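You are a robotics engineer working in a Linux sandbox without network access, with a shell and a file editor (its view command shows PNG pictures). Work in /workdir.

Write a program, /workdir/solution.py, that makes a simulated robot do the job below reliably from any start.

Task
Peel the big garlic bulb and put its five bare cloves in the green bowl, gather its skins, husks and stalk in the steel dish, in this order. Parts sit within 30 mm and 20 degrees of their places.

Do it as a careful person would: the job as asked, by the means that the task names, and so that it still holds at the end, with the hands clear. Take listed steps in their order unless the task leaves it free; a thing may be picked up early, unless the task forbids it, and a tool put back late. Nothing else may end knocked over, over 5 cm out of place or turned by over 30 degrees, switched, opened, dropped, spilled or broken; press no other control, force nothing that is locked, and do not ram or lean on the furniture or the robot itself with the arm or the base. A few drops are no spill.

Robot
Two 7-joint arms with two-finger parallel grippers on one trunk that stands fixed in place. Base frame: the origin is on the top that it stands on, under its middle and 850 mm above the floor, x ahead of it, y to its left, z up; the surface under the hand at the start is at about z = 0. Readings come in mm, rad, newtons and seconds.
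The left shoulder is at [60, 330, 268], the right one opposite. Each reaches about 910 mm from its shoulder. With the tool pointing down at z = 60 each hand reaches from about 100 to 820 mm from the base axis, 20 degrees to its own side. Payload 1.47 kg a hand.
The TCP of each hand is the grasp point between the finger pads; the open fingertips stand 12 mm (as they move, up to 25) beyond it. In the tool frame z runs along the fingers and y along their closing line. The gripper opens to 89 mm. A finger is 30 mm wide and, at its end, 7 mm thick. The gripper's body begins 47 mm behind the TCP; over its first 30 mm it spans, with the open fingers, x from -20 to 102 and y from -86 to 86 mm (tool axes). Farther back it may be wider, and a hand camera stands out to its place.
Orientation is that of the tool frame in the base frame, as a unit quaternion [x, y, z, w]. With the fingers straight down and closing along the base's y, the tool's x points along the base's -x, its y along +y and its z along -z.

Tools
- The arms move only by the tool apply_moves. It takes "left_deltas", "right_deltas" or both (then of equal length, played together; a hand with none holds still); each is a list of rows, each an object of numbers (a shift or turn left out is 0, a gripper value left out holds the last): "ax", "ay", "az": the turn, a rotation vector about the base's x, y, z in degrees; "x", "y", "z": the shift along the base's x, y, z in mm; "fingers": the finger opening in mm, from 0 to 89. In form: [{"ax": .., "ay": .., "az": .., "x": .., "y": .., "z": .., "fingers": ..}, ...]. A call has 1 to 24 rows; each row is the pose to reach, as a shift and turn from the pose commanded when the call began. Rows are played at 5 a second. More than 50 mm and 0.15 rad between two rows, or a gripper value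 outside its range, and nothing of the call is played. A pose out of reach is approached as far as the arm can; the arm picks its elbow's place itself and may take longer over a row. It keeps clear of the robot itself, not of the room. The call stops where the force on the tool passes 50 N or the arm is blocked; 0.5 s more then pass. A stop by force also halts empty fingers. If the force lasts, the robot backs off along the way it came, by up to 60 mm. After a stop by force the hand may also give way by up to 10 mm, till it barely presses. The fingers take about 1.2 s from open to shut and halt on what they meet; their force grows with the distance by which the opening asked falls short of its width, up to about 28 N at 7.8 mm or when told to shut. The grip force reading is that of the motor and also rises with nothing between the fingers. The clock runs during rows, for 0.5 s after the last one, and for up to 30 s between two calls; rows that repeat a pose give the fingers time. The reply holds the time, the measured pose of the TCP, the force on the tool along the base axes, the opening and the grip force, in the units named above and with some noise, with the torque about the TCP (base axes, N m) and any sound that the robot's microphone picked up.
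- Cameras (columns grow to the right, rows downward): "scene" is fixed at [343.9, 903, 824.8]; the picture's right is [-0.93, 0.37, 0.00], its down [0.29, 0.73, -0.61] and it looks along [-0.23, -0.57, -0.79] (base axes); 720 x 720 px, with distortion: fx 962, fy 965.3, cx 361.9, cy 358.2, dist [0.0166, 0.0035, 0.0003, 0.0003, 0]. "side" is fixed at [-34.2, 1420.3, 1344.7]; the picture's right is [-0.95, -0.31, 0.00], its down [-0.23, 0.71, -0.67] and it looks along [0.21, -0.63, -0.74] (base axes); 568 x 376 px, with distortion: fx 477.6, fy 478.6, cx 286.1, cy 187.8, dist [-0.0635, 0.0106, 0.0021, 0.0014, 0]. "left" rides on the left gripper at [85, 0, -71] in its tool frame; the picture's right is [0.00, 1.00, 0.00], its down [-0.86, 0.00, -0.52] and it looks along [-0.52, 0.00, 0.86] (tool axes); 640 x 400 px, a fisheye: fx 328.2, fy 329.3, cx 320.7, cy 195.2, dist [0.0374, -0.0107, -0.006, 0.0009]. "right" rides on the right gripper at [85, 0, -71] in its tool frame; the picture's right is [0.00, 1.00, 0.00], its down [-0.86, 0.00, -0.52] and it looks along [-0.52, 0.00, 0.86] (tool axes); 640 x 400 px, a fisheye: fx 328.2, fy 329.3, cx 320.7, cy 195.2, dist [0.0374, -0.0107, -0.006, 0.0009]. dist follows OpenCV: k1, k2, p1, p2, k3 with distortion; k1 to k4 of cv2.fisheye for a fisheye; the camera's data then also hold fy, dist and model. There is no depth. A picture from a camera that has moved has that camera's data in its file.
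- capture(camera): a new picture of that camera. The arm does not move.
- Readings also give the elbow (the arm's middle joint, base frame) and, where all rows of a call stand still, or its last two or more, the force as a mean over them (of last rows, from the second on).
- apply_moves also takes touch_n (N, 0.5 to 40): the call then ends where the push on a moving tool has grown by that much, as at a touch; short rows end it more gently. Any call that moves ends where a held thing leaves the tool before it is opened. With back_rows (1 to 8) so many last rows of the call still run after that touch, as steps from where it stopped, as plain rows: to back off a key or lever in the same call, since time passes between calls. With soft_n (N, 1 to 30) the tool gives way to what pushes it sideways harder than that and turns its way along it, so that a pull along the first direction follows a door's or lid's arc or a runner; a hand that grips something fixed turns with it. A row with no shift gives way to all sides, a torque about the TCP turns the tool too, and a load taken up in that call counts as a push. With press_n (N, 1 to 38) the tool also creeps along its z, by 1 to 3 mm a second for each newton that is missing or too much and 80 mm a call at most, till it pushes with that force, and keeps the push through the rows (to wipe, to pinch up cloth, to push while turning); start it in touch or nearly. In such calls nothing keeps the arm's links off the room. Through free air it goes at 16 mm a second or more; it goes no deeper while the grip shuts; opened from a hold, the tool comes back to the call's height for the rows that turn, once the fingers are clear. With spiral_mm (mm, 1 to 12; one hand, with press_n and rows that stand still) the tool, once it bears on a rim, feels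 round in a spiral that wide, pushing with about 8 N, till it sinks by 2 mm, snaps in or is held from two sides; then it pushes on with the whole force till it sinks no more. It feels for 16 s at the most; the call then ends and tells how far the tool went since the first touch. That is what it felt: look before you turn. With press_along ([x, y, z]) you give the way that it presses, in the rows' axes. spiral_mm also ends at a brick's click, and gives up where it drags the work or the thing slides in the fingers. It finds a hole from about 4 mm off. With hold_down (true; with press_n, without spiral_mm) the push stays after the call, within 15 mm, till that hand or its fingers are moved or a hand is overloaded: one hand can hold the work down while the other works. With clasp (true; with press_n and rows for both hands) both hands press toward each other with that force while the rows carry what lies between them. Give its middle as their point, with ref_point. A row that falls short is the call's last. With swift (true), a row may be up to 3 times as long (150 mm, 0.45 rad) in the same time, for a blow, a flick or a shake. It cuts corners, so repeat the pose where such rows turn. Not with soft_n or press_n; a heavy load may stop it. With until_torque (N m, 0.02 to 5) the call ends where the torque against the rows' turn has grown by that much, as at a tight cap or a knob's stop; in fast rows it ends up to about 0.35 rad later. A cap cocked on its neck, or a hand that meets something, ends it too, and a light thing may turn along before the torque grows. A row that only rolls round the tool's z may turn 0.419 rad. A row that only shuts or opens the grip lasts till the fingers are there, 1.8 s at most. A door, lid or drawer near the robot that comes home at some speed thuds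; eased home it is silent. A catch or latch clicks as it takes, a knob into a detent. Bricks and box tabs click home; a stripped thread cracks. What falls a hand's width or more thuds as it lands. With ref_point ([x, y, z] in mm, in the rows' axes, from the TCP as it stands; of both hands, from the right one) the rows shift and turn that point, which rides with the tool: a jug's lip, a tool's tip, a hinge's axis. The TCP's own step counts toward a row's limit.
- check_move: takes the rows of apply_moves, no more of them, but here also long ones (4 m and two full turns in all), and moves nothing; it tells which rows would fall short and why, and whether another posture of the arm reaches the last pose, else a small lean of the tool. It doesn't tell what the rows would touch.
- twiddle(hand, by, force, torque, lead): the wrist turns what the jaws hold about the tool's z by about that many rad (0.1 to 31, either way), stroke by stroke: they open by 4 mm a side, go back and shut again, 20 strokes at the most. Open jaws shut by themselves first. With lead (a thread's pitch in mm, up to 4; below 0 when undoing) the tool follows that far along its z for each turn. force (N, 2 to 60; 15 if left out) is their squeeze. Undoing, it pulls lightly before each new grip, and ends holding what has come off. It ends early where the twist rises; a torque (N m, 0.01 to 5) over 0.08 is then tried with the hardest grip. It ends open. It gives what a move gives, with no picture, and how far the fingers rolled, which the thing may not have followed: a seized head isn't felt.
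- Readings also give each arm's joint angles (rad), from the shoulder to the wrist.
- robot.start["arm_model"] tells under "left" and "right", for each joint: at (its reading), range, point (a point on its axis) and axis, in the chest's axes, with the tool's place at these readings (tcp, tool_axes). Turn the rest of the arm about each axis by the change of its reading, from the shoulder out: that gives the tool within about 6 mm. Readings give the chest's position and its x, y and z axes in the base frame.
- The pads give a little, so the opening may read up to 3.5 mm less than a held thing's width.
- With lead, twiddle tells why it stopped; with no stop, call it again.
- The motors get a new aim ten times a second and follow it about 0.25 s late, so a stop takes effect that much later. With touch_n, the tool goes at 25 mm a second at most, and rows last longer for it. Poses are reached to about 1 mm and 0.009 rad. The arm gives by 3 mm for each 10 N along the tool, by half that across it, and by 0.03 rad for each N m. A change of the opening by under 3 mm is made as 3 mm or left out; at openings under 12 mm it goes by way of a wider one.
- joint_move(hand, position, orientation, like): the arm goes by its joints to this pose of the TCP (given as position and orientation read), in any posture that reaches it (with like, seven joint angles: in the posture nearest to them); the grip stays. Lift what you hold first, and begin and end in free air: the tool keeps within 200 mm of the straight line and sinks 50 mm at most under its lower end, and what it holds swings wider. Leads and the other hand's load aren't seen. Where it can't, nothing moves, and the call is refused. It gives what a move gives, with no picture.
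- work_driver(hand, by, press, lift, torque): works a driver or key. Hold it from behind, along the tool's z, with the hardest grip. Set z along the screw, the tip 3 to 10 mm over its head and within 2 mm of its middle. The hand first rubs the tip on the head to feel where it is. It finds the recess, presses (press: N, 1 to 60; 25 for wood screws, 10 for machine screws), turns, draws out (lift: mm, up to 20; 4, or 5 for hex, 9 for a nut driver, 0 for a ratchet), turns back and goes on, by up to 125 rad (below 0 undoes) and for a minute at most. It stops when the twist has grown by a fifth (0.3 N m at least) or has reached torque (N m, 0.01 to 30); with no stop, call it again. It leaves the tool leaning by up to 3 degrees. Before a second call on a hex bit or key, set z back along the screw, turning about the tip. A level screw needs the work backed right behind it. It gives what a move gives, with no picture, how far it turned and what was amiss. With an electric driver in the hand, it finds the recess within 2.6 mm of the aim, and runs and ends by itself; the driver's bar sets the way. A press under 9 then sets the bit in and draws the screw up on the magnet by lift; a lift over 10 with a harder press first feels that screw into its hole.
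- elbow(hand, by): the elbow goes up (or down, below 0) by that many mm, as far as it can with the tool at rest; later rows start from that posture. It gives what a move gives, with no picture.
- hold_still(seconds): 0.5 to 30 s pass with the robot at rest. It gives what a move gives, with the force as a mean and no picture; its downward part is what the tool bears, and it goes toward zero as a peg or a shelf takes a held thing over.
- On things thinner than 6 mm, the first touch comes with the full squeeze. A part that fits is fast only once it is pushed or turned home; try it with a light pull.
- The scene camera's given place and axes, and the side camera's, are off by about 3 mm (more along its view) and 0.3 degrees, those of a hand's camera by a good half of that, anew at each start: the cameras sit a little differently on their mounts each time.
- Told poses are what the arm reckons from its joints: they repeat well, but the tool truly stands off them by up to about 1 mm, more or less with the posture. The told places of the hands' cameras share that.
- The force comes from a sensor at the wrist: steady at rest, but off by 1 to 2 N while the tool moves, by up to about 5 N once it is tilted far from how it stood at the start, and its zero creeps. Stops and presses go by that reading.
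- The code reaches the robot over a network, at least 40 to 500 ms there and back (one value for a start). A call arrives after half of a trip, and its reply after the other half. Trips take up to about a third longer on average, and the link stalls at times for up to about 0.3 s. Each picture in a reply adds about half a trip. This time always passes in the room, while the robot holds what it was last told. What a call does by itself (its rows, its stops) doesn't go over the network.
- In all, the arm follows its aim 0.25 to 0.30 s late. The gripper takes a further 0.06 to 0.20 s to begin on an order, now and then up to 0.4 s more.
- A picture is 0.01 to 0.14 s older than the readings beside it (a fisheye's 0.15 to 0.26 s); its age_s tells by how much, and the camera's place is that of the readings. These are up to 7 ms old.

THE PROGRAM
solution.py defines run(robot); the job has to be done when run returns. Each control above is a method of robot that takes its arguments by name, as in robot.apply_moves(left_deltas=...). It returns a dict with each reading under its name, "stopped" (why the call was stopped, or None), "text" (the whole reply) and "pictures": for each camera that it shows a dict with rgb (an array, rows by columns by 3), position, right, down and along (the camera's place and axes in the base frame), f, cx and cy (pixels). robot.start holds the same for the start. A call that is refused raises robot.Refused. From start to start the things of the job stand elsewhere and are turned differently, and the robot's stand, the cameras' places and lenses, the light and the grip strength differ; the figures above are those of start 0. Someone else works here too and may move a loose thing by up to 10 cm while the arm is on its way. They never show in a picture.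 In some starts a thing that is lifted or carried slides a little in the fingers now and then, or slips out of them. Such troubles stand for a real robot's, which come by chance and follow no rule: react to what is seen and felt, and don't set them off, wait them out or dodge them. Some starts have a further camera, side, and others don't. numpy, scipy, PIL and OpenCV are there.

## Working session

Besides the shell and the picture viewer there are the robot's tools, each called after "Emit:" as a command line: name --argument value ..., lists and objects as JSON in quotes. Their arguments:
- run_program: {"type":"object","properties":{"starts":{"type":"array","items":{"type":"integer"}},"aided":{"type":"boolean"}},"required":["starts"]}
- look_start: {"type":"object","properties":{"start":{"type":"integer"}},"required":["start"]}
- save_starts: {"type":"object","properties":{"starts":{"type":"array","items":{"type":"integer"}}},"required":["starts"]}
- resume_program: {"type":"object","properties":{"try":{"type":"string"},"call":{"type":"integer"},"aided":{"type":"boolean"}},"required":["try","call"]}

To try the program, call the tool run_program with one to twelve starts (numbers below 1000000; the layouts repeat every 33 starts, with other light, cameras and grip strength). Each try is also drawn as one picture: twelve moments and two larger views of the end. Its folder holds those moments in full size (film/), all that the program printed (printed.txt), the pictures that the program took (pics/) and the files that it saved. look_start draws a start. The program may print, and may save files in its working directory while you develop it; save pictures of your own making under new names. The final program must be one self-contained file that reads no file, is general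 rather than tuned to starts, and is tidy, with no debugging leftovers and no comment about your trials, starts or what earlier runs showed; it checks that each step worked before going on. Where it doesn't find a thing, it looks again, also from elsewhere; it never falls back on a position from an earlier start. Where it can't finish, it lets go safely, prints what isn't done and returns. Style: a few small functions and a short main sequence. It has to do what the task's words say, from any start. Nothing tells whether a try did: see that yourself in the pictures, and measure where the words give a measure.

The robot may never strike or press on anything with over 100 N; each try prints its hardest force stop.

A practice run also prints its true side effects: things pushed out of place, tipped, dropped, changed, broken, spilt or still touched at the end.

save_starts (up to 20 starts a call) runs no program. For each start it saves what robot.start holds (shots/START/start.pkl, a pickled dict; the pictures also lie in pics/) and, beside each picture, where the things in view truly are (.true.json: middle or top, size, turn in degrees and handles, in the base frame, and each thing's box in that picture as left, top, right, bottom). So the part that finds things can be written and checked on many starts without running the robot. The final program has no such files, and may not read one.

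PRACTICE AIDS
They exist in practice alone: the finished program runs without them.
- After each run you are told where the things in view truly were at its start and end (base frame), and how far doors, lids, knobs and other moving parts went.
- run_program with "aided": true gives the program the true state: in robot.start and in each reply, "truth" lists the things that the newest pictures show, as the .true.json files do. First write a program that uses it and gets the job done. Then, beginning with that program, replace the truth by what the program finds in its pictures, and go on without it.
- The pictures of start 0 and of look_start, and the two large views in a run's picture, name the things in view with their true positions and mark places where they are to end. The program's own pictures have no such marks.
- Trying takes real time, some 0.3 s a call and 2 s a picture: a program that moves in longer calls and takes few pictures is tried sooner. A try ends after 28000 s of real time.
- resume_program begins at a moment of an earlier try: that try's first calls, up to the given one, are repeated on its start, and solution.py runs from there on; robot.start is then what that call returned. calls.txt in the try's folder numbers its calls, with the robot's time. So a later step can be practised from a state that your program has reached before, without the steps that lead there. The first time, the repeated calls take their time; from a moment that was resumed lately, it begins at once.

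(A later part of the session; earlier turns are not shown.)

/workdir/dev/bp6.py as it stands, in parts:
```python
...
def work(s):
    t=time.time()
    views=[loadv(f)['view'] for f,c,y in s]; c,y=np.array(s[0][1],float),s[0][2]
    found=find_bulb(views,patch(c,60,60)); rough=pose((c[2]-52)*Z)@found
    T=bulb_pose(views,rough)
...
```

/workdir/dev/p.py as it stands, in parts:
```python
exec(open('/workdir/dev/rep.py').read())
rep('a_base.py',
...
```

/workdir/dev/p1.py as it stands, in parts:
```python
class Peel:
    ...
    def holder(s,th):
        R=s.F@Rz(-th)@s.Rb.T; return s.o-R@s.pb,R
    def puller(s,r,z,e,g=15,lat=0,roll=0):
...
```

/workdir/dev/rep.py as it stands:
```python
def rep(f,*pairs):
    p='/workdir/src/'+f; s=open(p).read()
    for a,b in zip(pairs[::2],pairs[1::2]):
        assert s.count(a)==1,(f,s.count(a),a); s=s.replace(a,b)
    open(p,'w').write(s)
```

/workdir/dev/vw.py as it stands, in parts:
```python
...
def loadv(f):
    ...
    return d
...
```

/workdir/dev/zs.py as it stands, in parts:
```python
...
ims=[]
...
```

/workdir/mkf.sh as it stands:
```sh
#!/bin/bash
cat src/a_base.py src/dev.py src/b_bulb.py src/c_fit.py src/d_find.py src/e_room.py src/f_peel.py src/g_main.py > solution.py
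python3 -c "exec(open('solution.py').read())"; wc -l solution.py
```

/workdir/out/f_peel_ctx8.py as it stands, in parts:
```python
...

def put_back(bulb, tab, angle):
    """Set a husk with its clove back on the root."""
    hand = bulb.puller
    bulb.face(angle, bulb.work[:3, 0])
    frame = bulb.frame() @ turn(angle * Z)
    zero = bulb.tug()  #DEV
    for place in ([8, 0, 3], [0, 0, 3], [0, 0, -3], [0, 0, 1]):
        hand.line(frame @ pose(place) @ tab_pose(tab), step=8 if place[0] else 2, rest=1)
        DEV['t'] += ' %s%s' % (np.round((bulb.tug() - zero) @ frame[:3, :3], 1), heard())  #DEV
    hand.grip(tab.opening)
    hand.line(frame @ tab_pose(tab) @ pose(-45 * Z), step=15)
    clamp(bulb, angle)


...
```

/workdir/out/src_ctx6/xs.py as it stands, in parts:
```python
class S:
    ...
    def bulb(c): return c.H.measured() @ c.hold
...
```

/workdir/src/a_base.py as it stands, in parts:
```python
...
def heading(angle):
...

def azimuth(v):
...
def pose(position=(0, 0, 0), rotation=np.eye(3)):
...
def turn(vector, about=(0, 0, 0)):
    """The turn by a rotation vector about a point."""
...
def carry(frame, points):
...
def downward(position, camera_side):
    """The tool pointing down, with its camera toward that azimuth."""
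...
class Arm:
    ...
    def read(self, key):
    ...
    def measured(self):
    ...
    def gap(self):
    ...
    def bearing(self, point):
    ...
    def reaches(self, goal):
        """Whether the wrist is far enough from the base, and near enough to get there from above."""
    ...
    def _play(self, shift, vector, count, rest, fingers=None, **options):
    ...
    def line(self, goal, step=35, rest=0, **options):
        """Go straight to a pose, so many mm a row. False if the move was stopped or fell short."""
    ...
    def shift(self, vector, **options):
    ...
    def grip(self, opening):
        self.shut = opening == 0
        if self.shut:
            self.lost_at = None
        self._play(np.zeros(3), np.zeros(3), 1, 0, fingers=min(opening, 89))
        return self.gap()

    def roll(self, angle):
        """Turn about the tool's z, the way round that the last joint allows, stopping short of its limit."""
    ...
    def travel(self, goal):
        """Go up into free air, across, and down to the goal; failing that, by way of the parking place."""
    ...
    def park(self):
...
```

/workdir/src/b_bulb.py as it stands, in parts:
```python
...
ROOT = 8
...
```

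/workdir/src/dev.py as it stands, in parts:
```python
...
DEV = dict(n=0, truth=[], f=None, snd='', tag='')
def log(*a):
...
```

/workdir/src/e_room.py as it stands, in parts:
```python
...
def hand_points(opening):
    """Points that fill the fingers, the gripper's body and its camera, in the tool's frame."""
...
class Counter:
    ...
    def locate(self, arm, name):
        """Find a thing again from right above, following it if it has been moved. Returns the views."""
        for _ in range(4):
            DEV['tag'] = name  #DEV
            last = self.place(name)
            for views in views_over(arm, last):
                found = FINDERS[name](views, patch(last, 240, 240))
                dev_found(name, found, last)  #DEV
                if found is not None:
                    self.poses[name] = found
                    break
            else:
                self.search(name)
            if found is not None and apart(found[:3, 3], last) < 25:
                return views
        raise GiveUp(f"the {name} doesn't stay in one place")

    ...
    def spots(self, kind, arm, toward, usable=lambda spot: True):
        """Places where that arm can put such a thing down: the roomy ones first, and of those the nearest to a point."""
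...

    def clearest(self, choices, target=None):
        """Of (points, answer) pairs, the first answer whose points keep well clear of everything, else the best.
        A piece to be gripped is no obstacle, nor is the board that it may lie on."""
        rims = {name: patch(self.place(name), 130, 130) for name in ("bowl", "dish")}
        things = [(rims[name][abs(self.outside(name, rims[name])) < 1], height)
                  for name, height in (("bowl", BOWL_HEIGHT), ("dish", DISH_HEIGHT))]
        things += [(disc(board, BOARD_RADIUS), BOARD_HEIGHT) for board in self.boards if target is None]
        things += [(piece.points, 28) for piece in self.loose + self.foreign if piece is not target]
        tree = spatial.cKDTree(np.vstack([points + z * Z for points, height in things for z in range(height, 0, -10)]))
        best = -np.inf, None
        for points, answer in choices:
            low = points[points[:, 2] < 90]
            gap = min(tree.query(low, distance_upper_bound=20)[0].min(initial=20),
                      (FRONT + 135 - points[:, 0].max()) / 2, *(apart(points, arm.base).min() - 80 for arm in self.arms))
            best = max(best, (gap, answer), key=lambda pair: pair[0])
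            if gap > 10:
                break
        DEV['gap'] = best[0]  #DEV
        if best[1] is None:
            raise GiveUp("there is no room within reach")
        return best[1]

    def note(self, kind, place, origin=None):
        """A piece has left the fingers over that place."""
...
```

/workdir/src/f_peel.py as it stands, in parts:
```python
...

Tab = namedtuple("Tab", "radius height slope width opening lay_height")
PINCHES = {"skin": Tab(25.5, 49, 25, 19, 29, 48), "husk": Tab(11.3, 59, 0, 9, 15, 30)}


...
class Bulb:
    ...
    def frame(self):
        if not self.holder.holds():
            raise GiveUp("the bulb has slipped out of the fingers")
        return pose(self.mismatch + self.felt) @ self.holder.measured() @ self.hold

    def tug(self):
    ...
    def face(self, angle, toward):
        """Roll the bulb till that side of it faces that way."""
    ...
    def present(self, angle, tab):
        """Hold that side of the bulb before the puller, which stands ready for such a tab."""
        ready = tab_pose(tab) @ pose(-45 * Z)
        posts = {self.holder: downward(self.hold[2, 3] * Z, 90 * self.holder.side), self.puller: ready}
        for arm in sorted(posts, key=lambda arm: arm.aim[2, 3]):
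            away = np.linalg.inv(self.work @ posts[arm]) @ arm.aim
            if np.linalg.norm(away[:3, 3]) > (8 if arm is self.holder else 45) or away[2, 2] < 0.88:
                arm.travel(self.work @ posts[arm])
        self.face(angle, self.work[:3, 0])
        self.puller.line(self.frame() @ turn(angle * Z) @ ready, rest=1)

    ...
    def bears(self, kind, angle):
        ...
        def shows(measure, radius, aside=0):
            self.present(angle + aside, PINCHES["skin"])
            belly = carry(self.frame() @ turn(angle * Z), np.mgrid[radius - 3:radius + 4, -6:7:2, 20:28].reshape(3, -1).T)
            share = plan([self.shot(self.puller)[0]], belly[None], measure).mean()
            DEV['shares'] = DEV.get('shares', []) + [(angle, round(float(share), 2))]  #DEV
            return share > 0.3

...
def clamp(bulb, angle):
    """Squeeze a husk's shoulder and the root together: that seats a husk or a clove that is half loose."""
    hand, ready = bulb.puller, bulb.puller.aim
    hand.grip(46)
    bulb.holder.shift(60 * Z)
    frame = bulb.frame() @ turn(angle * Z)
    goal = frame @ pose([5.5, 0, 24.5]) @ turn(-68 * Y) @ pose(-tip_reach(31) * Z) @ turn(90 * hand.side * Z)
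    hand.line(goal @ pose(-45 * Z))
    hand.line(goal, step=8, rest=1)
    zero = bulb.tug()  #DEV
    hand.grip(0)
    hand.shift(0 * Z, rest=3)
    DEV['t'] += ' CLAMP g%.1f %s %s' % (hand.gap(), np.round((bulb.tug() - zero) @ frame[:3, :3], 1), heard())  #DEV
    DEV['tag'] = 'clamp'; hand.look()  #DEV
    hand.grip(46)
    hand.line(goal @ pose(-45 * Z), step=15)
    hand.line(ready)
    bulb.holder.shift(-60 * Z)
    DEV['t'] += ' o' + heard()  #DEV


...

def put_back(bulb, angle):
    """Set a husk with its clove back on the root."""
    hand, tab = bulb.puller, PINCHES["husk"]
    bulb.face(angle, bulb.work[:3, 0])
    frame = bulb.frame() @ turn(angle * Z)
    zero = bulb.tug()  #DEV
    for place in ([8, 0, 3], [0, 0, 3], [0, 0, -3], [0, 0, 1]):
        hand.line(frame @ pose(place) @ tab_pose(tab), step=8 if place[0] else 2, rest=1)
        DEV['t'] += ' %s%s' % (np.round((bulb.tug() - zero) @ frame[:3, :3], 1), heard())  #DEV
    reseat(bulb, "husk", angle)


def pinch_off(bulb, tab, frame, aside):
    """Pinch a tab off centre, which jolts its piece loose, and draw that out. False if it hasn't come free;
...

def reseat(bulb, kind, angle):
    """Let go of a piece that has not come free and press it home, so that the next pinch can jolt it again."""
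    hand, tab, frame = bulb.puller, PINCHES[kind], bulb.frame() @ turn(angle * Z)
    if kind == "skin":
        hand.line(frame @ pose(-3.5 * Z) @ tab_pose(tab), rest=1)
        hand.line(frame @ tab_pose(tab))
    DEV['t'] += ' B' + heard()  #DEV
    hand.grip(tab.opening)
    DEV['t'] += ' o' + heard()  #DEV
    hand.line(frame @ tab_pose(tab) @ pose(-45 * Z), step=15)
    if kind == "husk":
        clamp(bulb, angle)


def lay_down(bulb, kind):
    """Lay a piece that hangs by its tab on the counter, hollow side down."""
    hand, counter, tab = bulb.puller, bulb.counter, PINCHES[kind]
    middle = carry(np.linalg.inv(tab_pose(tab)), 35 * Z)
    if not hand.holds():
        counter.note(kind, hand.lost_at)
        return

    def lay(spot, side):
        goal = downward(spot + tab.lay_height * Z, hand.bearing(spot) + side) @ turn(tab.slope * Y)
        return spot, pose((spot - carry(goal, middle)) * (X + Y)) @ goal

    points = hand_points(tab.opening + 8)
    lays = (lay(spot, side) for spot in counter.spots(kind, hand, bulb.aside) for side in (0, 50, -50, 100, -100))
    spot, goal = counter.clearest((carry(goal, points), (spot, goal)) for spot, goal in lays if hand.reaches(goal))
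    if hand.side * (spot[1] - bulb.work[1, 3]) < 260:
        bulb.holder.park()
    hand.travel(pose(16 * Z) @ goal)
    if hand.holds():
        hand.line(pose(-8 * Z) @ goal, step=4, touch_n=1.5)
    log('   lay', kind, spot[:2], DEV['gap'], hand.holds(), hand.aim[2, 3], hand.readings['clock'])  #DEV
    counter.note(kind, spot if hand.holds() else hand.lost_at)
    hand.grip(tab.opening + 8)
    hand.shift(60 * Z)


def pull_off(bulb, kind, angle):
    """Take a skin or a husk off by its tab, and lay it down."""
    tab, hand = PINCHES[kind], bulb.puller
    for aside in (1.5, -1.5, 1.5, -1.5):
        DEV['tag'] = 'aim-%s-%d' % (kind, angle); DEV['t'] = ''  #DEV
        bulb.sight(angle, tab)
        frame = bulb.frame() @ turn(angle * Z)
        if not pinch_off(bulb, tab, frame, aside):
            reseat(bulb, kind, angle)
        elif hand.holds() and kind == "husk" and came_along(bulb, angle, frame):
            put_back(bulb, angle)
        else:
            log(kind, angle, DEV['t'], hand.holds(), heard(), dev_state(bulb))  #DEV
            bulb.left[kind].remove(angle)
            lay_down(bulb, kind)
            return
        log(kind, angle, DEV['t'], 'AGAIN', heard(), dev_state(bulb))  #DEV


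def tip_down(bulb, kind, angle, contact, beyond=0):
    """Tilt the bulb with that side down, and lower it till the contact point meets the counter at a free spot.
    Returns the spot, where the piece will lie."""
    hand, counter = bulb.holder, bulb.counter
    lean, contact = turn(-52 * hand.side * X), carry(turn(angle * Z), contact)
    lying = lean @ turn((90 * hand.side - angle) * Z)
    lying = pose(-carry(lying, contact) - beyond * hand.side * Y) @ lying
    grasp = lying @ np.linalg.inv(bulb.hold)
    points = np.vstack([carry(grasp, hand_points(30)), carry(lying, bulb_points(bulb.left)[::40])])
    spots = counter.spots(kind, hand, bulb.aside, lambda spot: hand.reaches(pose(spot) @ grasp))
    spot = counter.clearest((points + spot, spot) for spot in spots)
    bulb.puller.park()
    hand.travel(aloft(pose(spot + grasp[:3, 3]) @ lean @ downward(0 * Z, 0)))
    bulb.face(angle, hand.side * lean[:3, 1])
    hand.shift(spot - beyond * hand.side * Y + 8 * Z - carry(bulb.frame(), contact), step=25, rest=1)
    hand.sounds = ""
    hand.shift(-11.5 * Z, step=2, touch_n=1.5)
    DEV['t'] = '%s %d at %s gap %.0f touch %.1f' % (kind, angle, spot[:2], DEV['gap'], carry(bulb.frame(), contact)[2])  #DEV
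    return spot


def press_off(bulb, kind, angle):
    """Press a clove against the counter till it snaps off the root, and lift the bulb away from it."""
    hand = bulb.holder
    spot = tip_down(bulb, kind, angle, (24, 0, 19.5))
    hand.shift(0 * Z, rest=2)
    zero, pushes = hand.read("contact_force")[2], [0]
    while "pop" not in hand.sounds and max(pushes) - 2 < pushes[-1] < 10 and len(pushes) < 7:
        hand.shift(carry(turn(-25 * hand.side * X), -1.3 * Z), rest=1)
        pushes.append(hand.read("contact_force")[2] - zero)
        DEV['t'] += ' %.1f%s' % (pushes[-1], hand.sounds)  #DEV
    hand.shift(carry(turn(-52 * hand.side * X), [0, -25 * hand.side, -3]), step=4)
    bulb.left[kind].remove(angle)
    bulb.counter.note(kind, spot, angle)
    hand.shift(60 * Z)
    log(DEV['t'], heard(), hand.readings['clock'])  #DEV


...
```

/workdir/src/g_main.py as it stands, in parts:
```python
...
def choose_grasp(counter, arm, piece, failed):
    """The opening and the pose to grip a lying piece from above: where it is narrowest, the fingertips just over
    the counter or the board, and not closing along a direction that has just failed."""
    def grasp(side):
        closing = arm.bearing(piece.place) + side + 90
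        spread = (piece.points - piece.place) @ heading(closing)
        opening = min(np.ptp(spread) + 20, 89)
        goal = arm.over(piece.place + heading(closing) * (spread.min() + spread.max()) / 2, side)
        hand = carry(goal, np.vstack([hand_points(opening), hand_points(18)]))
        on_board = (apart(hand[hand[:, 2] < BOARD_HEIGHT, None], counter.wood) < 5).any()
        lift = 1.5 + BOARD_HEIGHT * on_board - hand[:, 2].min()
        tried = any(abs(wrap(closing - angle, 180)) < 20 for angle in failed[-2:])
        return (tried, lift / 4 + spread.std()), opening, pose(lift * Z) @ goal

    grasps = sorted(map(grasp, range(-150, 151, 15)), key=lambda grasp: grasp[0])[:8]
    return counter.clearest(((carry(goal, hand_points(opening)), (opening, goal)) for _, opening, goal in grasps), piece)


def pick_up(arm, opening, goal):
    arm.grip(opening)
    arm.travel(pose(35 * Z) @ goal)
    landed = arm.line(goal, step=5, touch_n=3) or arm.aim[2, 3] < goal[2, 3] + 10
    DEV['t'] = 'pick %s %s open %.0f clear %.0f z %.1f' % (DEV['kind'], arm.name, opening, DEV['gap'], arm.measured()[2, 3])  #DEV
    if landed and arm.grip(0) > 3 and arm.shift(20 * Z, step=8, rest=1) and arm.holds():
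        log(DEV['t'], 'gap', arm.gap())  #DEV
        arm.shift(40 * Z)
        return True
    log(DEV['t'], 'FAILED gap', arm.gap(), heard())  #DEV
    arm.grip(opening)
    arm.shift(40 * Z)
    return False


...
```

View /workdir/out/m.png

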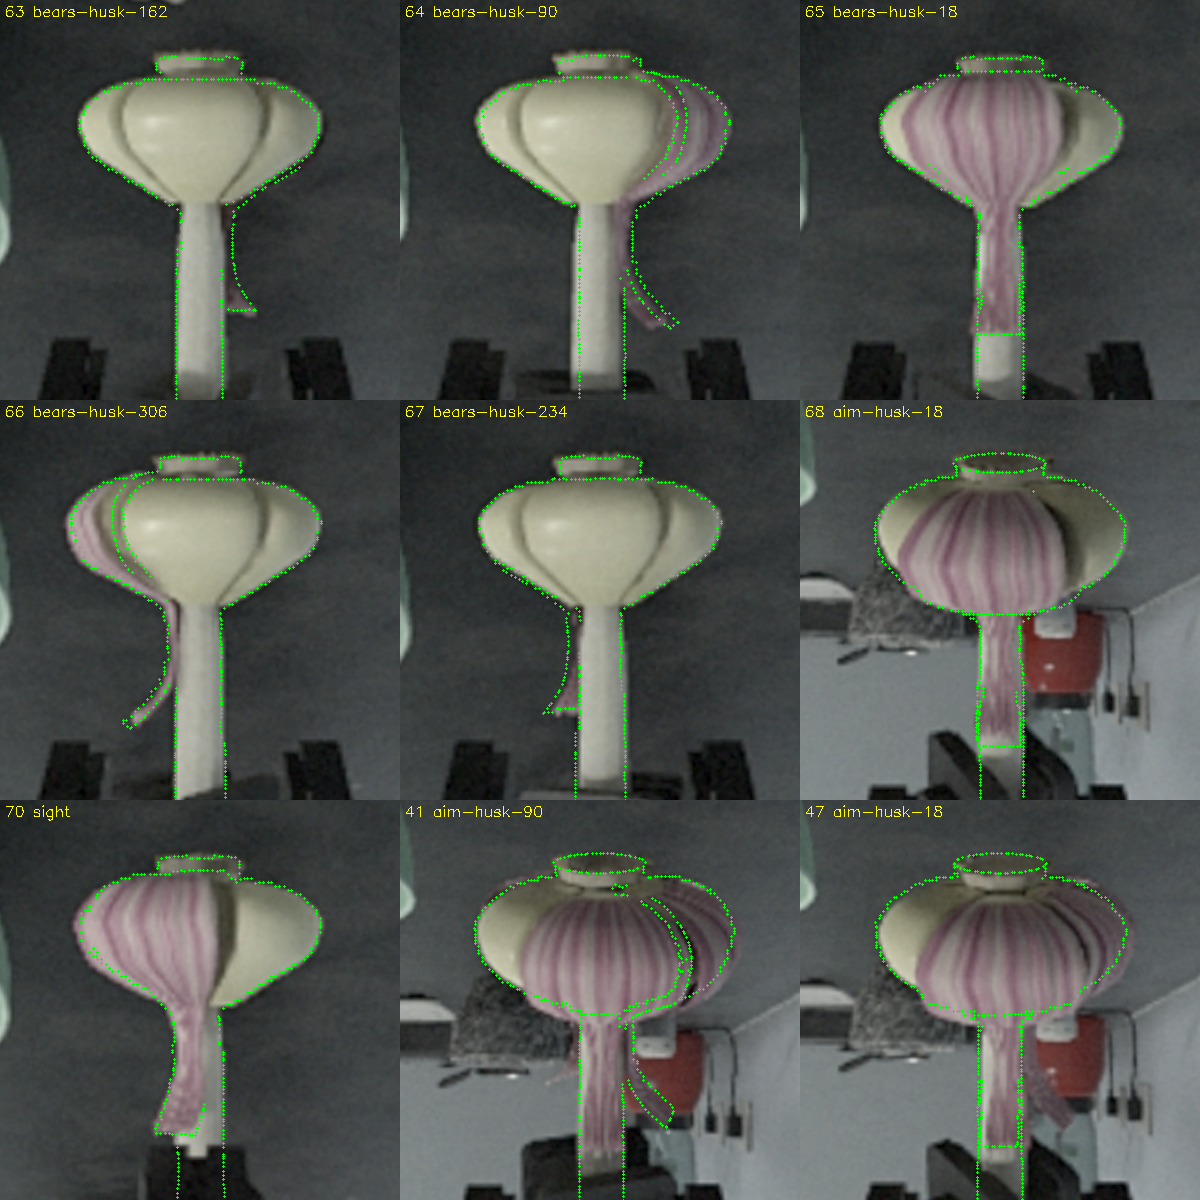

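```bash
cd /workdir && grep -v fit runs/110_start6601/log.txt | sed -n '/^clove/,/^stock/p' | cut -c1-230; grep -v fit runs/110_start3322/log.txt | sed -n '/^clove/,/^stock/p' | cut -c1-230; grep -n "" runs/110_start6601/calls.txt | awk '$0 ~ /(82[0-9]|83[0-5])\.[0-9]/' | cut -c1-260 | head -20
```

```text
clove 18 at [360.  10.] gap 11 touch -2.2 1.7 4.7 -0.4pop <pop> 562.8
clove 90 at [380. -50.] gap 13 touch 0.1 2.0 4.5 -0.6pop <pop> 579.5
clove 162 at [ 400. -110.] gap 17 touch 0.9 1.4 3.3 -1.4pop <pop> 597.2
clove 234 at [ 340. -100.] gap 16 touch 0.0 1.5 -0.7pop <pop> 615.6
clove 306 at [ 400. -170.] gap 13 touch -1.7 <pop> 633.3
inspect clove [(18, 0.0), (90, 0.0), (162, 0.0), (234, 0.0), (306, 0.0)] []
stalk -30 at [330. -50.] gap 5 touch -2.1
  look 58 clove [360.0, 10.0] clove [4, 4] [372, 21, 17] (clove 2)
pick clove right open 39 clear 2 z 26.4 gap 21.3
   put True 13.27 [298.4, -340.7, 67.7] 729.2
  look 62 clove [380.0, -50.0] clove [1, 3] [372, 20, 18] (clove 3)
pick clove right open 42 clear 0 z 26.6 gap 24.4
   put True 13.34 [277.0, -333.2, 68.0] 770.8
  look 66 clove [400.0, -110.0] clove [-1, -12] [428, 21, 19] (clove 5)
pick clove right open 43 clear 10 z 26.4 gap 23.5
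   put True 13.29 [289.5, -352.2, 67.9] 811.8
  look 70 clove [340.0, -100.0] clove [2, 0] [344, 20, 17] (clove 4)
  STOP right 832.3 stopped in row 1 (right hand): the force on the tool passed its limit at 50 N (the reading
pick clove right open 40 clear 1 z 34.8 gap 16.0
   put True 13.69 [290.0, -328.9, 67.6] 849.2
  look 74 clove [400.0, -170.0] clove [3, 5] [380, 20, 19] (clove 6)
pick clove right open 41 clear 13 z 26.3 gap 23.5
   put True 13.28 [276.9, -347.6, 67.9] 886.9
  look 78 clove [346.0, -99.0] clove [-1, 1] [388, 21, 18] (clove 5)
  STOP right 910.3 stopped in row 3 (right hand): the force on the tool passed its limit at 50 N (the reading
pick clove right open 42 clear 1 z 35.0 FAILED gap 10.4 
  look 80 clove [345.0, -98.0] clove [-5, -2] [344, 20, 17] (clove 4)
pick clove right open 40 clear 1 z 26.6 gap 22.1
   put True 13.28 [298.4, -340.7, 67.4] 952.7
  look 88 husk [422.0, 191.0] husk [0, 2] [700, 46, 20] ( husk 12)
stock [('skin', [400.0, 480.0]), ('skin', [370.0, 400.0]), ('husk', [400.0, 330.0]), ('husk', [360.0, 270.0]), ('husk', [379.0, 198.0]), ('husk', [400.0, 130.0]), ('husk', [400.0, 60.0]), ('stalk', [330.0, -50.0]), ('husk', [422.0
clove 18 at [340.  50.] gap 12 touch -0.8 1.9 4.2 -1.2pop <pop> 738.6
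clove 90 at [380.   0.] gap 11 touch -0.5 1.6 -1.2pop <pop> 755.3
clove 162 at [340. -50.] gap 14 touch -0.1 0.8 3.2 0.0pop <pop> 774.6
clove 234 at [400. -60.] gap 18 touch -1.7 1.2 -1.3pop <pop> 794.8
clove 306 at [ 370. -110.] gap 14 touch 1.5 2.4 -1.1pop <pop> 816.8
inspect clove [(18, 0.41), (18, 0.0), (90, 0.4), (90, 0.0), (162, 0.91), (162, 0.0), (234, 0.99), (234, 0.0), (306, 0.7), (306, 0.0)] []
stalk 1 at [ 400. -190.] gap 17 touch 0.3
  look 66 clove [340.0, 50.0] clove [2, 1] [388, 20, 19] (clove 5)
pick clove right open 43 clear 9 z 26.9 gap 24.9
   put True 20.0 [204.2, -40.2, 69.8] 948.6
  look 70 clove [380.0, 0.0] clove [2, 4] [340, 19, 18] (clove 3)
pick clove right open 40 clear 15 z 26.4 gap 23.2
   put True 20.0 [182.6, -32.8, 69.8] 992.7
  look 76 clove [340.0, -50.0] 
  look 78 clove [400.0, -60.0] clove [-8, -16] [352, 19, 18] (clove 3)
pick clove right open 40 clear 1 z 43.4 FAILED gap 40.0 
  look 80 clove [370.0, -110.0] clove [14, 3] [404, 20, 20] (clove 6)
pick clove right open 42 clear 1 z 37.1 FAILED gap 42.9 
  look 82 clove [415.0, -95.0] clove [-23, 18] [396, 21, 18] (clove 1); clove [2, 0] [420, 21, 20] (clove 1)
pick clove right open 43 clear 1 z 45.7 FAILED gap 42.9 
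  look 84 clove [392.0, -78.0] clove [-8, -29] [408, 20, 20] (clove 6); clove [0, 0] [372, 20, 19] (clove 2)
  SHORT right 1104.0 11.87 [393.1, -75.8, 35.4] [0.6, 0.2, 0.1, 2.4, -0.0, 0.5, 1.1]
pick clove right open 41 clear 1 z 35.4 FAILED gap 0.0 
  SHORT right 1106.4 11.08 [393.1, -75.8, 35.4] [0.6, 0.2, 0.1, 2.4, -0.0, 0.5, 1.1]
  look 86 clove [384.0, -107.0] clove [0, -3] [380, 21, 18] (clove 6)
pick clove right open 43 clear 1 z 25.9 gap 24.4
   put True 20.0 [195.8, -51.4, 70.2] 1149.3
  look 90 clove [417.0, -95.0] clove [4, 1] [400, 20, 19] (clove 1)
pick clove right open 42 clear 11 z 26.5 gap 21.2
   put True 20.0 [195.6, -28.3, 70.4] 1196.7
  look 94 clove [392.0, -77.0] clove [-7, 7] [388, 20, 20] (clove 2)
pick clove right open 42 clear 20 z 26.6 gap 20.9
   put True 20.0 [182.5, -46.7, 69.6] 1243.9
stock [('skin', [400.0, 390.0]), ('skin', [370.0, 310.0]), ('husk', [400.0, 240.0]), ('husk', [350.0, 190.0]), ('husk', [400.0, 140.0]), ('husk', [330.0, 120.0]), ('husk', [400.0, 70.0]), ('stalk', [400.0, -190.0])] {'clove': 5, '
500:500 823.2 s joint_move
501:501 823.5 s capture
502:502 825.5 s apply_moves
503:503 827.0 s joint_move
504:504 828.6 s apply_moves
505:505 830.9 s apply_moves
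506:506 832.3 s apply_moves
507:507 833.8 s apply_moves
508:508 835.0 s apply_moves
```

```bash
cd /workdir && awk '$2>903 && $2<917' runs/110_start6601/calls.txt; python3 dev/zs.py 110_start6601 69,70,77,78,79,80,87,88 70 4 "[340,-85,8]"
```

```text
549 903.5 s joint_move
550 905.1 s apply_moves
551 907.4 s apply_moves
552 909.1 s apply_moves
553 910.3 s apply_moves
554 912.5 s apply_moves
555 913.7 s apply_moves
556 915.3 s apply_moves
```

View /workdir/out/m.png

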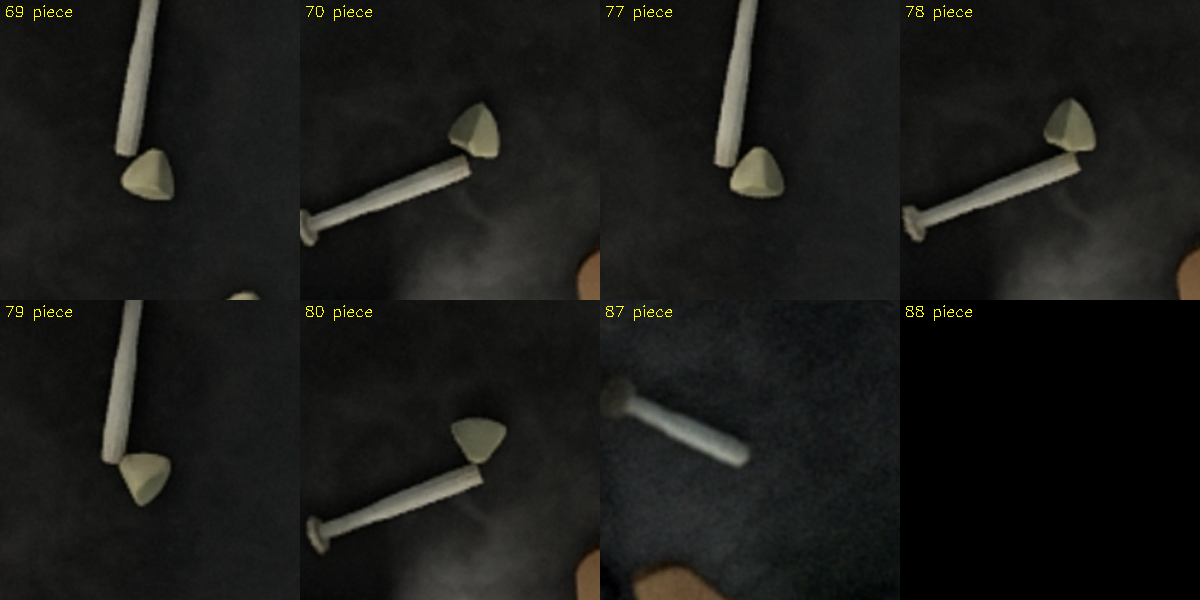

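```bash
cd /workdir && cp -r src out/src_ctx12a && python3 - <<'E'
exec(open('/workdir/dev/rep.py').read())
rep('a_base.py','''        self.shut = opening == 0
        if self.shut:
            self.lost_at = None
        self._play(np.zeros(3), np.zeros(3), 1, 0, fingers=min(opening, 89))
        return self.gap()
''','''        self.shut = opening == 0
        if self.shut:
            self.lost_at = None
        self._play(np.zeros(3), np.zeros(3), 1, 0, fingers=min(opening, 89))
        self.shut &= "force" not in str(self.readings["stopped"])
        return self.gap()
''')
rep('f_peel.py',
'''Tab = namedtuple("Tab", "radius height slope width opening lay_height")
PINCHES = {"skin": Tab(25.5, 49, 25, 19, 29, 48), "husk": Tab(11.3, 59, 0, 9, 15, 30)}
''','''Tab = namedtuple("Tab", "kind radius height slope width opening lay_height")
PINCHES = {"skin": Tab("skin", 25.5, 49, 25, 19, 29, 48), "husk": Tab("husk", 11.3, 59, 0, 9, 15, 30)}
''',
'''        return pose(self.mismatch + self.felt) @ self.holder.measured() @ self.hold
''','''        return self.holder.measured() @ self.hold

    def flank(self, angle):
        """The bulb's frame as the puller meets it, with x toward that side."""
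        return pose(self.mismatch + self.felt) @ self.frame() @ turn(angle * Z)
''',
'''self.puller.line(self.frame() @ turn(angle * Z) @ ready, rest=1)''','''self.puller.line(self.flank(angle) @ ready, rest=1)''',
'''belly = carry(self.frame() @ turn(angle * Z), np''','''belly = carry(self.flank(angle), np''',
'''    frame = bulb.frame() @ turn(angle * Z)
    goal = frame @ pose([5.5''','''    frame = bulb.flank(angle)
    goal = frame @ pose([5.5''',
'''def put_back(bulb, angle):
    """Set a husk with its clove back on the root."""
    hand, tab = bulb.puller, PINCHES["husk"]
    bulb.face(angle, bulb.work[:3, 0])
    frame = bulb.frame() @ turn(angle * Z)
''','''def put_back(bulb, tab, angle):
    """Set a husk with its clove back on the root."""
    bulb.face(angle, bulb.work[:3, 0])
    hand, frame = bulb.puller, bulb.flank(angle)
''',
'''    reseat(bulb, "husk", angle)
''','''    reseat(bulb, tab, angle)
''',
'''def reseat(bulb, kind, angle):''','''def reseat(bulb, tab, angle):''',
'''    hand, tab, frame = bulb.puller, PINCHES[kind], bulb.frame() @ turn(angle * Z)
    if kind == "skin":''','''    hand, frame = bulb.puller, bulb.flank(angle)
    if tab.kind == "skin":''',
'''    if kind == "husk":
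        clamp(bulb, angle)''','''    if tab.kind == "husk":
        clamp(bulb, angle)''',
'''def lay_down(bulb, kind):''','''def lay_down(bulb, tab):''',
'''    hand, counter, tab = bulb.puller, bulb.counter, PINCHES[kind]
''','''    hand, counter, kind = bulb.puller, bulb.counter, tab.kind
''',
'''def pull_off(bulb, kind, angle):
    """Take a skin or a husk off by its tab, and lay it down."""
    tab, hand = PINCHES[kind], bulb.puller
''','''def pull_off(bulb, kind, angle, retry):
    """Take a skin or a husk off by its tab, and lay it down. A retry pinches deeper."""
    hand, tab = bulb.puller, PINCHES[kind]._replace(radius=PINCHES[kind].radius - 1.5 * min(retry, 2))
''',
'''        frame = bulb.frame() @ turn(angle * Z)
        if not pinch_off(bulb, tab, frame, aside):
            reseat(bulb, kind, angle)''','''        frame = bulb.flank(angle)
        if not pinch_off(bulb, tab, frame, aside):
            reseat(bulb, tab, angle)''',
'''put_back(bulb, angle)
        else''','''put_back(bulb, tab, angle)
        else''',
'''lay_down(bulb, kind)
            return''','''lay_down(bulb, tab)
            return''',
'''def tip_down(bulb, kind, angle, contact, beyond=0):
    """Tilt the bulb with that side down, and lower it till the contact point meets the counter at a free spot.
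    Returns the spot, where the piece will lie."""
    hand, counter = bulb.holder, bulb.counter
    lean, contact = turn(-52 * hand.side * X), carry(turn(angle * Z), contact)
    lying = lean @ turn((90 * hand.side - angle) * Z)
    lying = pose(-carry(lying, contact) - beyond * hand.side * Y) @ lying
''','''def tip_down(bulb, angle):
    """Tilt the bulb with that clove down, and lower it till the clove meets the counter at a free spot. Returns the spot."""
    hand, counter = bulb.holder, bulb.counter
    lean, contact = turn(-52 * hand.side * X), 24 * heading(angle) + 19.5 * Z
    lying = lean @ turn((90 * hand.side - angle) * Z)
    lying = pose(-carry(lying, contact)) @ lying
''',
'''counter.spots(kind, hand, bulb.aside, lambda spot: hand.reaches(pose(spot) @ grasp))''','''counter.spots("clove", hand, bulb.aside, lambda spot: hand.reaches(pose(spot) @ grasp))''',
'''hand.shift(spot - beyond * hand.side * Y + 8 * Z''','''hand.shift(spot + 8 * Z''',
'''% (kind, angle, spot[:2], DEV['gap'], carry''','''% ('clove', angle, spot[:2], DEV['gap'], carry''',
'''def press_off(bulb, kind, angle):
    """Press a clove against the counter till it snaps off the root, and lift the bulb away from it."""
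    hand = bulb.holder
    spot = tip_down(bulb, kind, angle, (24, 0, 19.5))
''','''def press_off(bulb, kind, angle, retry):
    """Press a clove against the counter till it snaps off the root, and draw the bulb away. A retry may press harder."""
    hand, spot = bulb.holder, tip_down(bulb, angle)
''',
'''pushes[-1] < 10 and len(pushes) < 7:''','''pushes[-1] < 10 + retry and len(pushes) < 7 + retry:''',
'''    for _ in range(4):
        for angle in list(bulb.left[kind]):
            take_off(bulb, kind, angle)''','''    for retry in range(5):
        for angle in list(bulb.left[kind]):
            take_off(bulb, kind, angle, retry)''',
'''    hand = bulb.holder
    spot = tip_down(bulb, "stalk", azimuth(-np.linalg.inv(bulb.hold)[:3, 0]), (9, 0, 9), beyond=44)
    log(DEV['t'])  #DEV
    hand.grip(30)
    bulb.counter.note("stalk", spot)
''','''    """Set the root on the counter with the stalk leaning over a free spot, and let it down there."""
    def lay(spot, side):
        way = heading(hand.bearing(spot) + side)
        goal = downward(0 * Z, azimuth(way)) @ turn(45 * Y)
        goal = pose(spot + 44 * way + 6 * Z - carry(goal @ bulb.hold, ROOT * Z)) @ goal
        return np.vstack([carry(goal, hand_points(30)), spot + np.outer(range(-56, 57, 8), way)]), (spot, goal)

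    hand, counter = bulb.holder, bulb.counter
    lays = (lay(spot, side) for spot in counter.spots("stalk", hand, bulb.aside) for side in (-90, 90, -50, 50, 0))
    spot, goal = counter.clearest((points, answer) for points, answer in lays if hand.reaches(answer[1]))
    bulb.puller.park()
    hand.travel(pose(8 * Z) @ goal)
    hand.line(pose(-4 * Z) @ goal, step=2, touch_n=1.5)
    log('stalk at', spot[:2], 'gap', DEV['gap'], 'way', azimuth(goal[:3, 2]), 'touch', hand.aim[2, 3] - goal[2, 3])  #DEV
    hand.grip(30)
    counter.note("stalk", spot)
''')
rep('e_room.py','''    def clearest(self, choices, target=None):
        """Of (points, answer) pairs, the first answer whose points keep well clear of everything, else the best.''','''    def clearest(self, choices, target=None, enough=10):
        """Of (points, answer) pairs, the first answer whose points keep clear enough of everything, else the best.''','if gap > 10:','if gap > enough:')
rep('g_main.py','''    the counter or the board, and not closing along a direction that has just failed."""''','''    the counter or the board, and not closing along a direction that has just failed. In a tight place the pads'
    edges will do."""''',
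'''    grasps = sorted(map(grasp, range(-150, 151, 15)), key=lambda grasp: grasp[0])[:8]
    return counter.clearest(((carry(goal, hand_points(opening)), (opening, goal)) for _, opening, goal in grasps), piece)
''','''    grasps = sorted(map(grasp, range(-150, 151, 15)), key=lambda grasp: grasp[0])[:14 if piece.kind == "clove" else 8]
    choices = ((opening, goal @ pose(offset * X)) for offset in (0, 7, -7) for _, opening, goal in grasps)
    return counter.clearest(((carry(goal, hand_points(opening)), (opening, goal)) for opening, goal in choices), piece, 6)
''',
'''    landed = arm.line(goal, step=5, touch_n=3) or arm.aim[2, 3] < goal[2, 3] + 10
''','''    landed = arm.line(goal, step=5, touch_n=3) or arm.aim[2, 3] < goal[2, 3] + 10 and arm.shift(2 * Z, rest=1)
''')
E
./mkf.sh; grep -h "^pick" runs/1[01]*/log.txt runs/09*/log.txt | awk '{z=$9; k=$2; b=int(z/2)*2; f=($10=="FAILED"); n[k" "b" "f]++} END{for(i in n) print i, n[i]}' | sort -k1,1 -k2,2n | tr '\n' ';'
```

```text
1329 solution.py
clove 24 0 10;clove 26 0 103;clove 34 0 1;clove 34 1 2;clove 36 1 1;clove 40 1 1;clove 42 1 1;clove 44 1 1;clove 50 1 2;husk 24 0 8;husk 26 0 126;husk 28 0 1;husk 28 1 4;husk 34 0 1;husk 36 1 1;husk 38 1 6;skin 24 0 3;skin 26 0 137;skin 26 1 1;skin 32 0 1;skin 34 0 1;skin 34 1 1;skin 36 0 3;skin 36 1 2;stalk 24 0 3;stalk 26 0 17;stalk 32 1 1;
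```

```bash
cd /workdir && python3 - <<'E'
exec(open('/workdir/dev/rep.py').read())
rep('e_room.py','''    def clearest(self, choices, target=None, enough=10):
        """Of (points, answer) pairs, the first answer whose points keep clear enough of everything, else the best.''','''    def clearest(self, choices, target=None):
        """Of (points, answer) pairs, the first answer whose points keep well clear of everything, else the best.''','if gap > enough:','if gap > 10:')
rep('g_main.py','choices), piece, 6)','choices), piece)')
E
./mkf.sh
```

```text
1329 solution.py
```

Emit:
run_program --starts '[3326,6603,6606,6607,6609,6610]' --aided true

```text
start 3326: the program ran to its end; ended at 812 s after 525 calls; force stops 0; side effects: none; picture: runs/111_start3326/film.png
truly, at the start (base frame, mm): bowl middle [207.0, -108.0, 34.0], turned -146.0 degrees; steel dish middle [253.0, 428.0, 30.0], turned -132.0 degrees; purple garlic husk middle [223.0, 174.0, 38.0], turned -108.0 degrees; purple garlic husk middle [237.0, 186.0, 38.0], turned -108.0 degrees; purple garlic husk middle [233.0, 204.0, 38.0], turned -108.0 degrees; purple garlic husk middle [211.0, 208.0, 38.0], turned -108.0 degrees; purple garlic husk middle [203.0, 184.0, 38.0], turned -108.0 degrees; big garlic skin middle [217.0, 176.0, 32.0], turned -108.0 degrees; big garlic skin middle [226.0, 206.0, 32.0], turned -108.0 degrees; big garlic stalk middle [221.0, 191.0, 52.0], turned -108.0 degrees; little garlic board middle [221.0, 191.0, 4.0], turned -108.0 degrees
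truly, at the end (base frame, mm): bowl middle [207.0, -108.0, 34.0], turned -146.0 degrees; big garlic clove middle [406.0, -27.0, 11.0], turned -91.0 degrees; big garlic clove middle [359.0, -188.0, 10.0], turned 175.0 degrees; big garlic clove middle [402.0, -90.0, 11.0], turned 123.0 degrees; big garlic clove middle [349.0, -131.0, 10.0], turned 37.0 degrees; big garlic clove middle [407.0, -153.0, 9.0], turned -28.0 degrees; steel dish middle [253.0, 428.0, 30.0], turned -132.0 degrees; purple garlic husk middle [287.0, 32.0, 5.0], turned 31.0 degrees; purple garlic husk middle [338.0, 162.0, 10.0], turned -174.0 degrees; purple garlic husk middle [399.0, 198.0, 11.0], turned -80.0 degrees; purple garlic husk middle [299.0, 101.0, 13.0], turned 156.0 degrees; purple garlic husk middle [400.0, 124.0, 13.0], turned 58.0 degrees; big garlic skin middle [399.0, 356.0, 15.0], turned -77.0 degrees; big garlic skin middle [370.0, 276.0, 15.0], turned 88.0 degrees; big garlic stalk middle [220.0, 50.0, 7.0], turned -110.0 degrees; little garlic board middle [221.0, 191.0, 4.0], turned -108.0 degrees
Not done: the right arm's way is blocked.
Not known to be in the bowl: 5 clove(s).
Not known to be in the dish: 2 skin(s).
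Not known to be in the dish: 5 husk(s).
Not known to be in the dish: 1 stalk(s).

start 6603: the program ran to its end; ended at 1365 s after 850 calls; force stops 0; side effects: none; picture: runs/111_start6603/film.png
truly, at the start (base frame, mm): bowl middle [384.0, -285.0, 34.0], turned 54.0 degrees; steel dish middle [191.0, 60.0, 30.0], turned -42.0 degrees; purple garlic husk middle [208.0, -218.0, 38.0], turned -78.0 degrees; purple garlic husk middle [214.0, -201.0, 38.0], turned -78.0 degrees; purple garlic husk middle [201.0, -187.0, 38.0], turned -78.0 degrees; purple garlic husk middle [180.0, -195.0, 38.0], turned -78.0 degrees; purple garlic husk middle [186.0, -220.0, 38.0], turned -78.0 degrees; big garlic skin middle [201.0, -220.0, 32.0], turned -78.0 degrees; big garlic skin middle [194.0, -189.0, 32.0], turned -78.0 degrees; big garlic stalk middle [198.0, -204.0, 52.0], turned -78.0 degrees
truly, at the end (base frame, mm): bowl middle [384.0, -285.0, 34.0], turned 54.0 degrees; big garlic clove middle [400.0, -294.0, 15.0], turned 12.0 degrees; big garlic clove middle [378.0, -262.0, 11.0], turned 38.0 degrees; big garlic clove middle [362.0, -285.0, 15.0], turned -137.0 degrees; big garlic clove middle [377.0, -306.0, 17.0], turned -132.0 degrees; big garlic clove middle [384.0, -288.0, 17.0], turned -52.0 degrees; steel dish middle [191.0, 60.0, 30.0], turned -42.0 degrees; purple garlic husk middle [206.0, 6.0, 15.0], turned 28.0 degrees; purple garlic husk middle [180.0, 36.0, 13.0], turned -171.0 degrees; purple garlic husk middle [216.0, 84.0, 12.0], turned 176.0 degrees; purple garlic husk middle [200.0, 57.0, 8.0], turned 14.0 degrees; purple garlic husk middle [180.0, 113.0, 17.0], turned 12.0 degrees; big garlic skin middle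 [241.0, 30.0, 19.0], turned -1.0 degrees; big garlic skin middle [135.0, 78.0, 17.0], turned 20.0 degrees; big garlic stalk middle [124.0, 49.0, 11.0], turned -159.0 degrees; garlic bulb middle [292.0, 534.0, 27.0], turned -104.0 degrees

start 6606: the program ran to its end; ended at 1536 s after 897 calls; force stops 0; side effects: none; picture: runs/111_start6606/film.png
truly, at the start (base frame, mm): bowl middle [447.0, -222.0, 34.0], turned 137.0 degrees; steel dish middle [199.0, 77.0, 30.0], turned 130.0 degrees; purple garlic husk middle [198.0, -151.0, 38.0], turned -83.0 degrees; purple garlic husk middle [205.0, -134.0, 38.0], turned -83.0 degrees; purple garlic husk middle [194.0, -119.0, 38.0], turned -83.0 degrees; purple garlic husk middle [173.0, -125.0, 38.0], turned -83.0 degrees; purple garlic husk middle [176.0, -151.0, 38.0], turned -83.0 degrees; big garlic skin middle [191.0, -152.0, 32.0], turned -83.0 degrees; big garlic skin middle [187.0, -120.0, 32.0], turned -83.0 degrees; big garlic stalk middle [189.0, -136.0, 52.0], turned -83.0 degrees
truly, at the end (base frame, mm): bowl middle [447.0, -222.0, 34.0], turned 137.0 degrees; big garlic clove middle [442.0, -233.0, 10.0], turned -57.0 degrees; big garlic clove middle [422.0, -200.0, 12.0], turned 39.0 degrees; big garlic clove middle [464.0, -208.0, 12.0], turned -37.0 degrees; big garlic clove middle [426.0, -222.0, 22.0], turned -148.0 degrees; big garlic clove middle [443.0, -199.0, 14.0], turned 161.0 degrees; steel dish middle [200.0, 77.0, 30.0], turned 130.0 degrees; purple garlic husk middle [226.0, 18.0, 15.0], turned 27.0 degrees; purple garlic husk middle [175.0, 69.0, 13.0], turned -139.0 degrees; purple garlic husk middle [230.0, 95.0, 15.0], turned -17.0 degrees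; purple garlic husk middle [131.0, 79.0, 23.0], turned 102.0 degrees; purple garlic husk middle [201.0, 146.0, 14.0], turned 27.0 degrees; big garlic skin middle [256.0, 93.0, 19.0], turned 62.0 degrees; big garlic skin middle [158.0, 101.0, 19.0], turned 48.0 degrees; big garlic stalk middle [226.0, 84.0, 11.0], turned 40.0 degrees; garlic bulb middle [279.0, 594.0, 27.0], turned -91.0 degrees

start 6607: the program ran to its end; ended at 1258 s after 799 calls; force stops 0; side effects: none; picture: runs/111_start6607/film.png
truly, at the start (base frame, mm): bowl middle [285.0, -271.0, 34.0], turned 165.0 degrees; steel dish middle [250.0, 228.0, 30.0], turned 49.0 degrees; purple garlic husk middle [167.0, -41.0, 38.0], turned -76.0 degrees; purple garlic husk middle [173.0, -23.0, 38.0], turned -76.0 degrees; purple garlic husk middle [160.0, -10.0, 38.0], turned -76.0 degrees; purple garlic husk middle [139.0, -18.0, 38.0], turned -76.0 degrees; purple garlic husk middle [145.0, -43.0, 38.0], turned -76.0 degrees; big garlic skin middle [161.0, -43.0, 32.0], turned -76.0 degrees; big garlic skin middle [153.0, -12.0, 32.0], turned -76.0 degrees; big garlic stalk middle [157.0, -27.0, 52.0], turned -76.0 degrees; little garlic board middle [157.0, -27.0, 4.0], turned -76.0 degrees
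truly, at the end (base frame, mm): bowl middle [285.0, -271.0, 34.0], turned 165.0 degrees; big garlic clove middle [258.0, -273.0, 14.0], turned 71.0 degrees; big garlic clove middle [296.0, -291.0, 10.0], turned -178.0 degrees; big garlic clove middle [263.0, -255.0, 10.0], turned -171.0 degrees; big garlic clove middle [295.0, -253.0, 9.0], turned 150.0 degrees; big garlic clove middle [294.0, -270.0, 19.0], turned 173.0 degrees; steel dish middle [250.0, 228.0, 30.0], turned 49.0 degrees; purple garlic husk middle [271.0, 197.0, 17.0], turned 93.0 degrees; purple garlic husk middle [228.0, 243.0, 28.0], turned 34.0 degrees; purple garlic husk middle [271.0, 217.0, 15.0], turned 47.0 degrees; purple garlic husk middle [303.0, 221.0, 13.0], turned -145.0 degrees; purple garlic husk middle [178.0, 197.0, 14.0], turned -169.0 degrees; big garlic skin middle [229.0, 207.0, 19.0], turned 47.0 degrees; big garlic skin middle [273.0, 251.0, 19.0], turned 80.0 degrees; big garlic stalk middle [255.0, 287.0, 11.0], turned -103.0 degrees; garlic bulb middle [250.0, 731.0, 27.0], turned -111.0 degrees

start 6609: the program ran to its end; ended at 1468 s after 907 calls; force stops 0; side effects: none; picture: runs/111_start6609/film.png
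truly, at the start (base frame, mm): bowl middle [217.0, -211.0, 34.0], turned -115.0 degrees; steel dish middle [254.0, 211.0, 30.0], turned 60.0 degrees; purple garlic husk middle [239.0, -25.0, 38.0], turned -78.0 degrees; purple garlic husk middle [245.0, -8.0, 38.0], turned -78.0 degrees; purple garlic husk middle [233.0, 6.0, 38.0], turned -78.0 degrees; purple garlic husk middle [212.0, -2.0, 38.0], turned -78.0 degrees; purple garlic husk middle [217.0, -27.0, 38.0], turned -78.0 degrees; big garlic skin middle [232.0, -27.0, 32.0], turned -78.0 degrees; big garlic skin middle [226.0, 4.0, 32.0], turned -78.0 degrees; big garlic stalk middle [229.0, -11.0, 52.0], turned -78.0 degrees; little garlic board middle [229.0, -11.0, 4.0], turned -78.0 degrees
truly, at the end (base frame, mm): bowl middle [213.0, -212.0, 34.0], turned -115.0 degrees; big garlic clove middle [192.0, -218.0, 15.0], turned -34.0 degrees; big garlic clove middle [201.0, -189.0, 14.0], turned 152.0 degrees; big garlic clove middle [218.0, -218.0, 10.0], turned 7.0 degrees; big garlic clove middle [198.0, -239.0, 9.0], turned -119.0 degrees; big garlic clove middle [222.0, -183.0, 10.0], turned 123.0 degrees; steel dish middle [254.0, 211.0, 30.0], turned 60.0 degrees; purple garlic husk middle [170.0, 320.0, 5.0], turned -44.0 degrees; purple garlic husk middle [314.0, 218.0, 10.0], turned -157.0 degrees; purple garlic husk middle [271.0, 210.0, 19.0], turned 3.0 degrees; purple garlic husk middle [195.0, 185.0, 14.0], turned 20.0 degrees; purple garlic husk middle [224.0, 236.0, 17.0], turned 20.0 degrees; big garlic skin middle [236.0, 179.0, 19.0], turned 35.0 degrees; big garlic skin middle [273.0, 238.0, 19.0], turned 87.0 degrees; big garlic stalk middle [393.0, 26.0, 7.0], turned -96.0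 degrees; little garlic board middle [229.0, -11.0, 4.0], turned -78.0 degrees
Not known to be in the dish: 1 husk(s).
Not known to be in the dish: 1 stalk(s).

start 6610: the program ran to its end; ended at 1299 s after 792 calls; force stops 0; side effects: none; picture: runs/111_start6610/film.png
truly, at the start (base frame, mm): bowl middle [230.0, -452.0, 34.0], turned 130.0 degrees; steel dish middle [217.0, 84.0, 30.0], turned -79.0 degrees; purple garlic husk middle [216.0, -237.0, 38.0], turned -121.0 degrees; purple garlic husk middle [233.0, -228.0, 38.0], turned -121.0 degrees; purple garlic husk middle [233.0, -209.0, 38.0], turned -121.0 degrees; purple garlic husk middle [212.0, -201.0, 38.0], turned -121.0 degrees; purple garlic husk middle [199.0, -223.0, 38.0], turned -121.0 degrees; big garlic skin middle [211.0, -233.0, 32.0], turned -121.0 degrees; big garlic skin middle [227.0, -206.0, 32.0], turned -121.0 degrees; big garlic stalk middle [219.0, -219.0, 52.0], turned -121.0 degrees; little garlic board middle [219.0, -219.0, 4.0], turned -121.0 degrees
truly, at the end (base frame, mm): bowl middle [230.0, -452.0, 34.0], turned 130.0 degrees; big garlic clove middle [244.0, -439.0, 15.0], turned -171.0 degrees; big garlic clove middle [206.0, -465.0, 12.0], turned 123.0 degrees; big garlic clove middle [230.0, -480.0, 11.0], turned -70.0 degrees; big garlic clove middle [230.0, -455.0, 22.0], turned -75.0 degrees; big garlic clove middle [229.0, -441.0, 16.0], turned 53.0 degrees; steel dish middle [217.0, 84.0, 30.0], turned -79.0 degrees; purple garlic husk middle [191.0, 23.0, 12.0], turned -153.0 degrees; purple garlic husk middle [186.0, 78.0, 14.0], turned -141.0 degrees; purple garlic husk middle [268.0, 75.0, 12.0], turned -152.0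 degrees; purple garlic husk middle [178.0, 129.0, 17.0], turned -157.0 degrees; purple garlic husk middle [223.0, 105.0, 16.0], turned -113.0 degrees; big garlic skin middle [239.0, 50.0, 17.0], turned 15.0 degrees; big garlic skin middle [240.0, 153.0, 18.0], turned -146.0 degrees; big garlic stalk middle [231.0, 73.0, 11.0], turned -137.0 degrees; garlic bulb middle [261.0, 540.0, 27.0], turned -76.0 degrees
```

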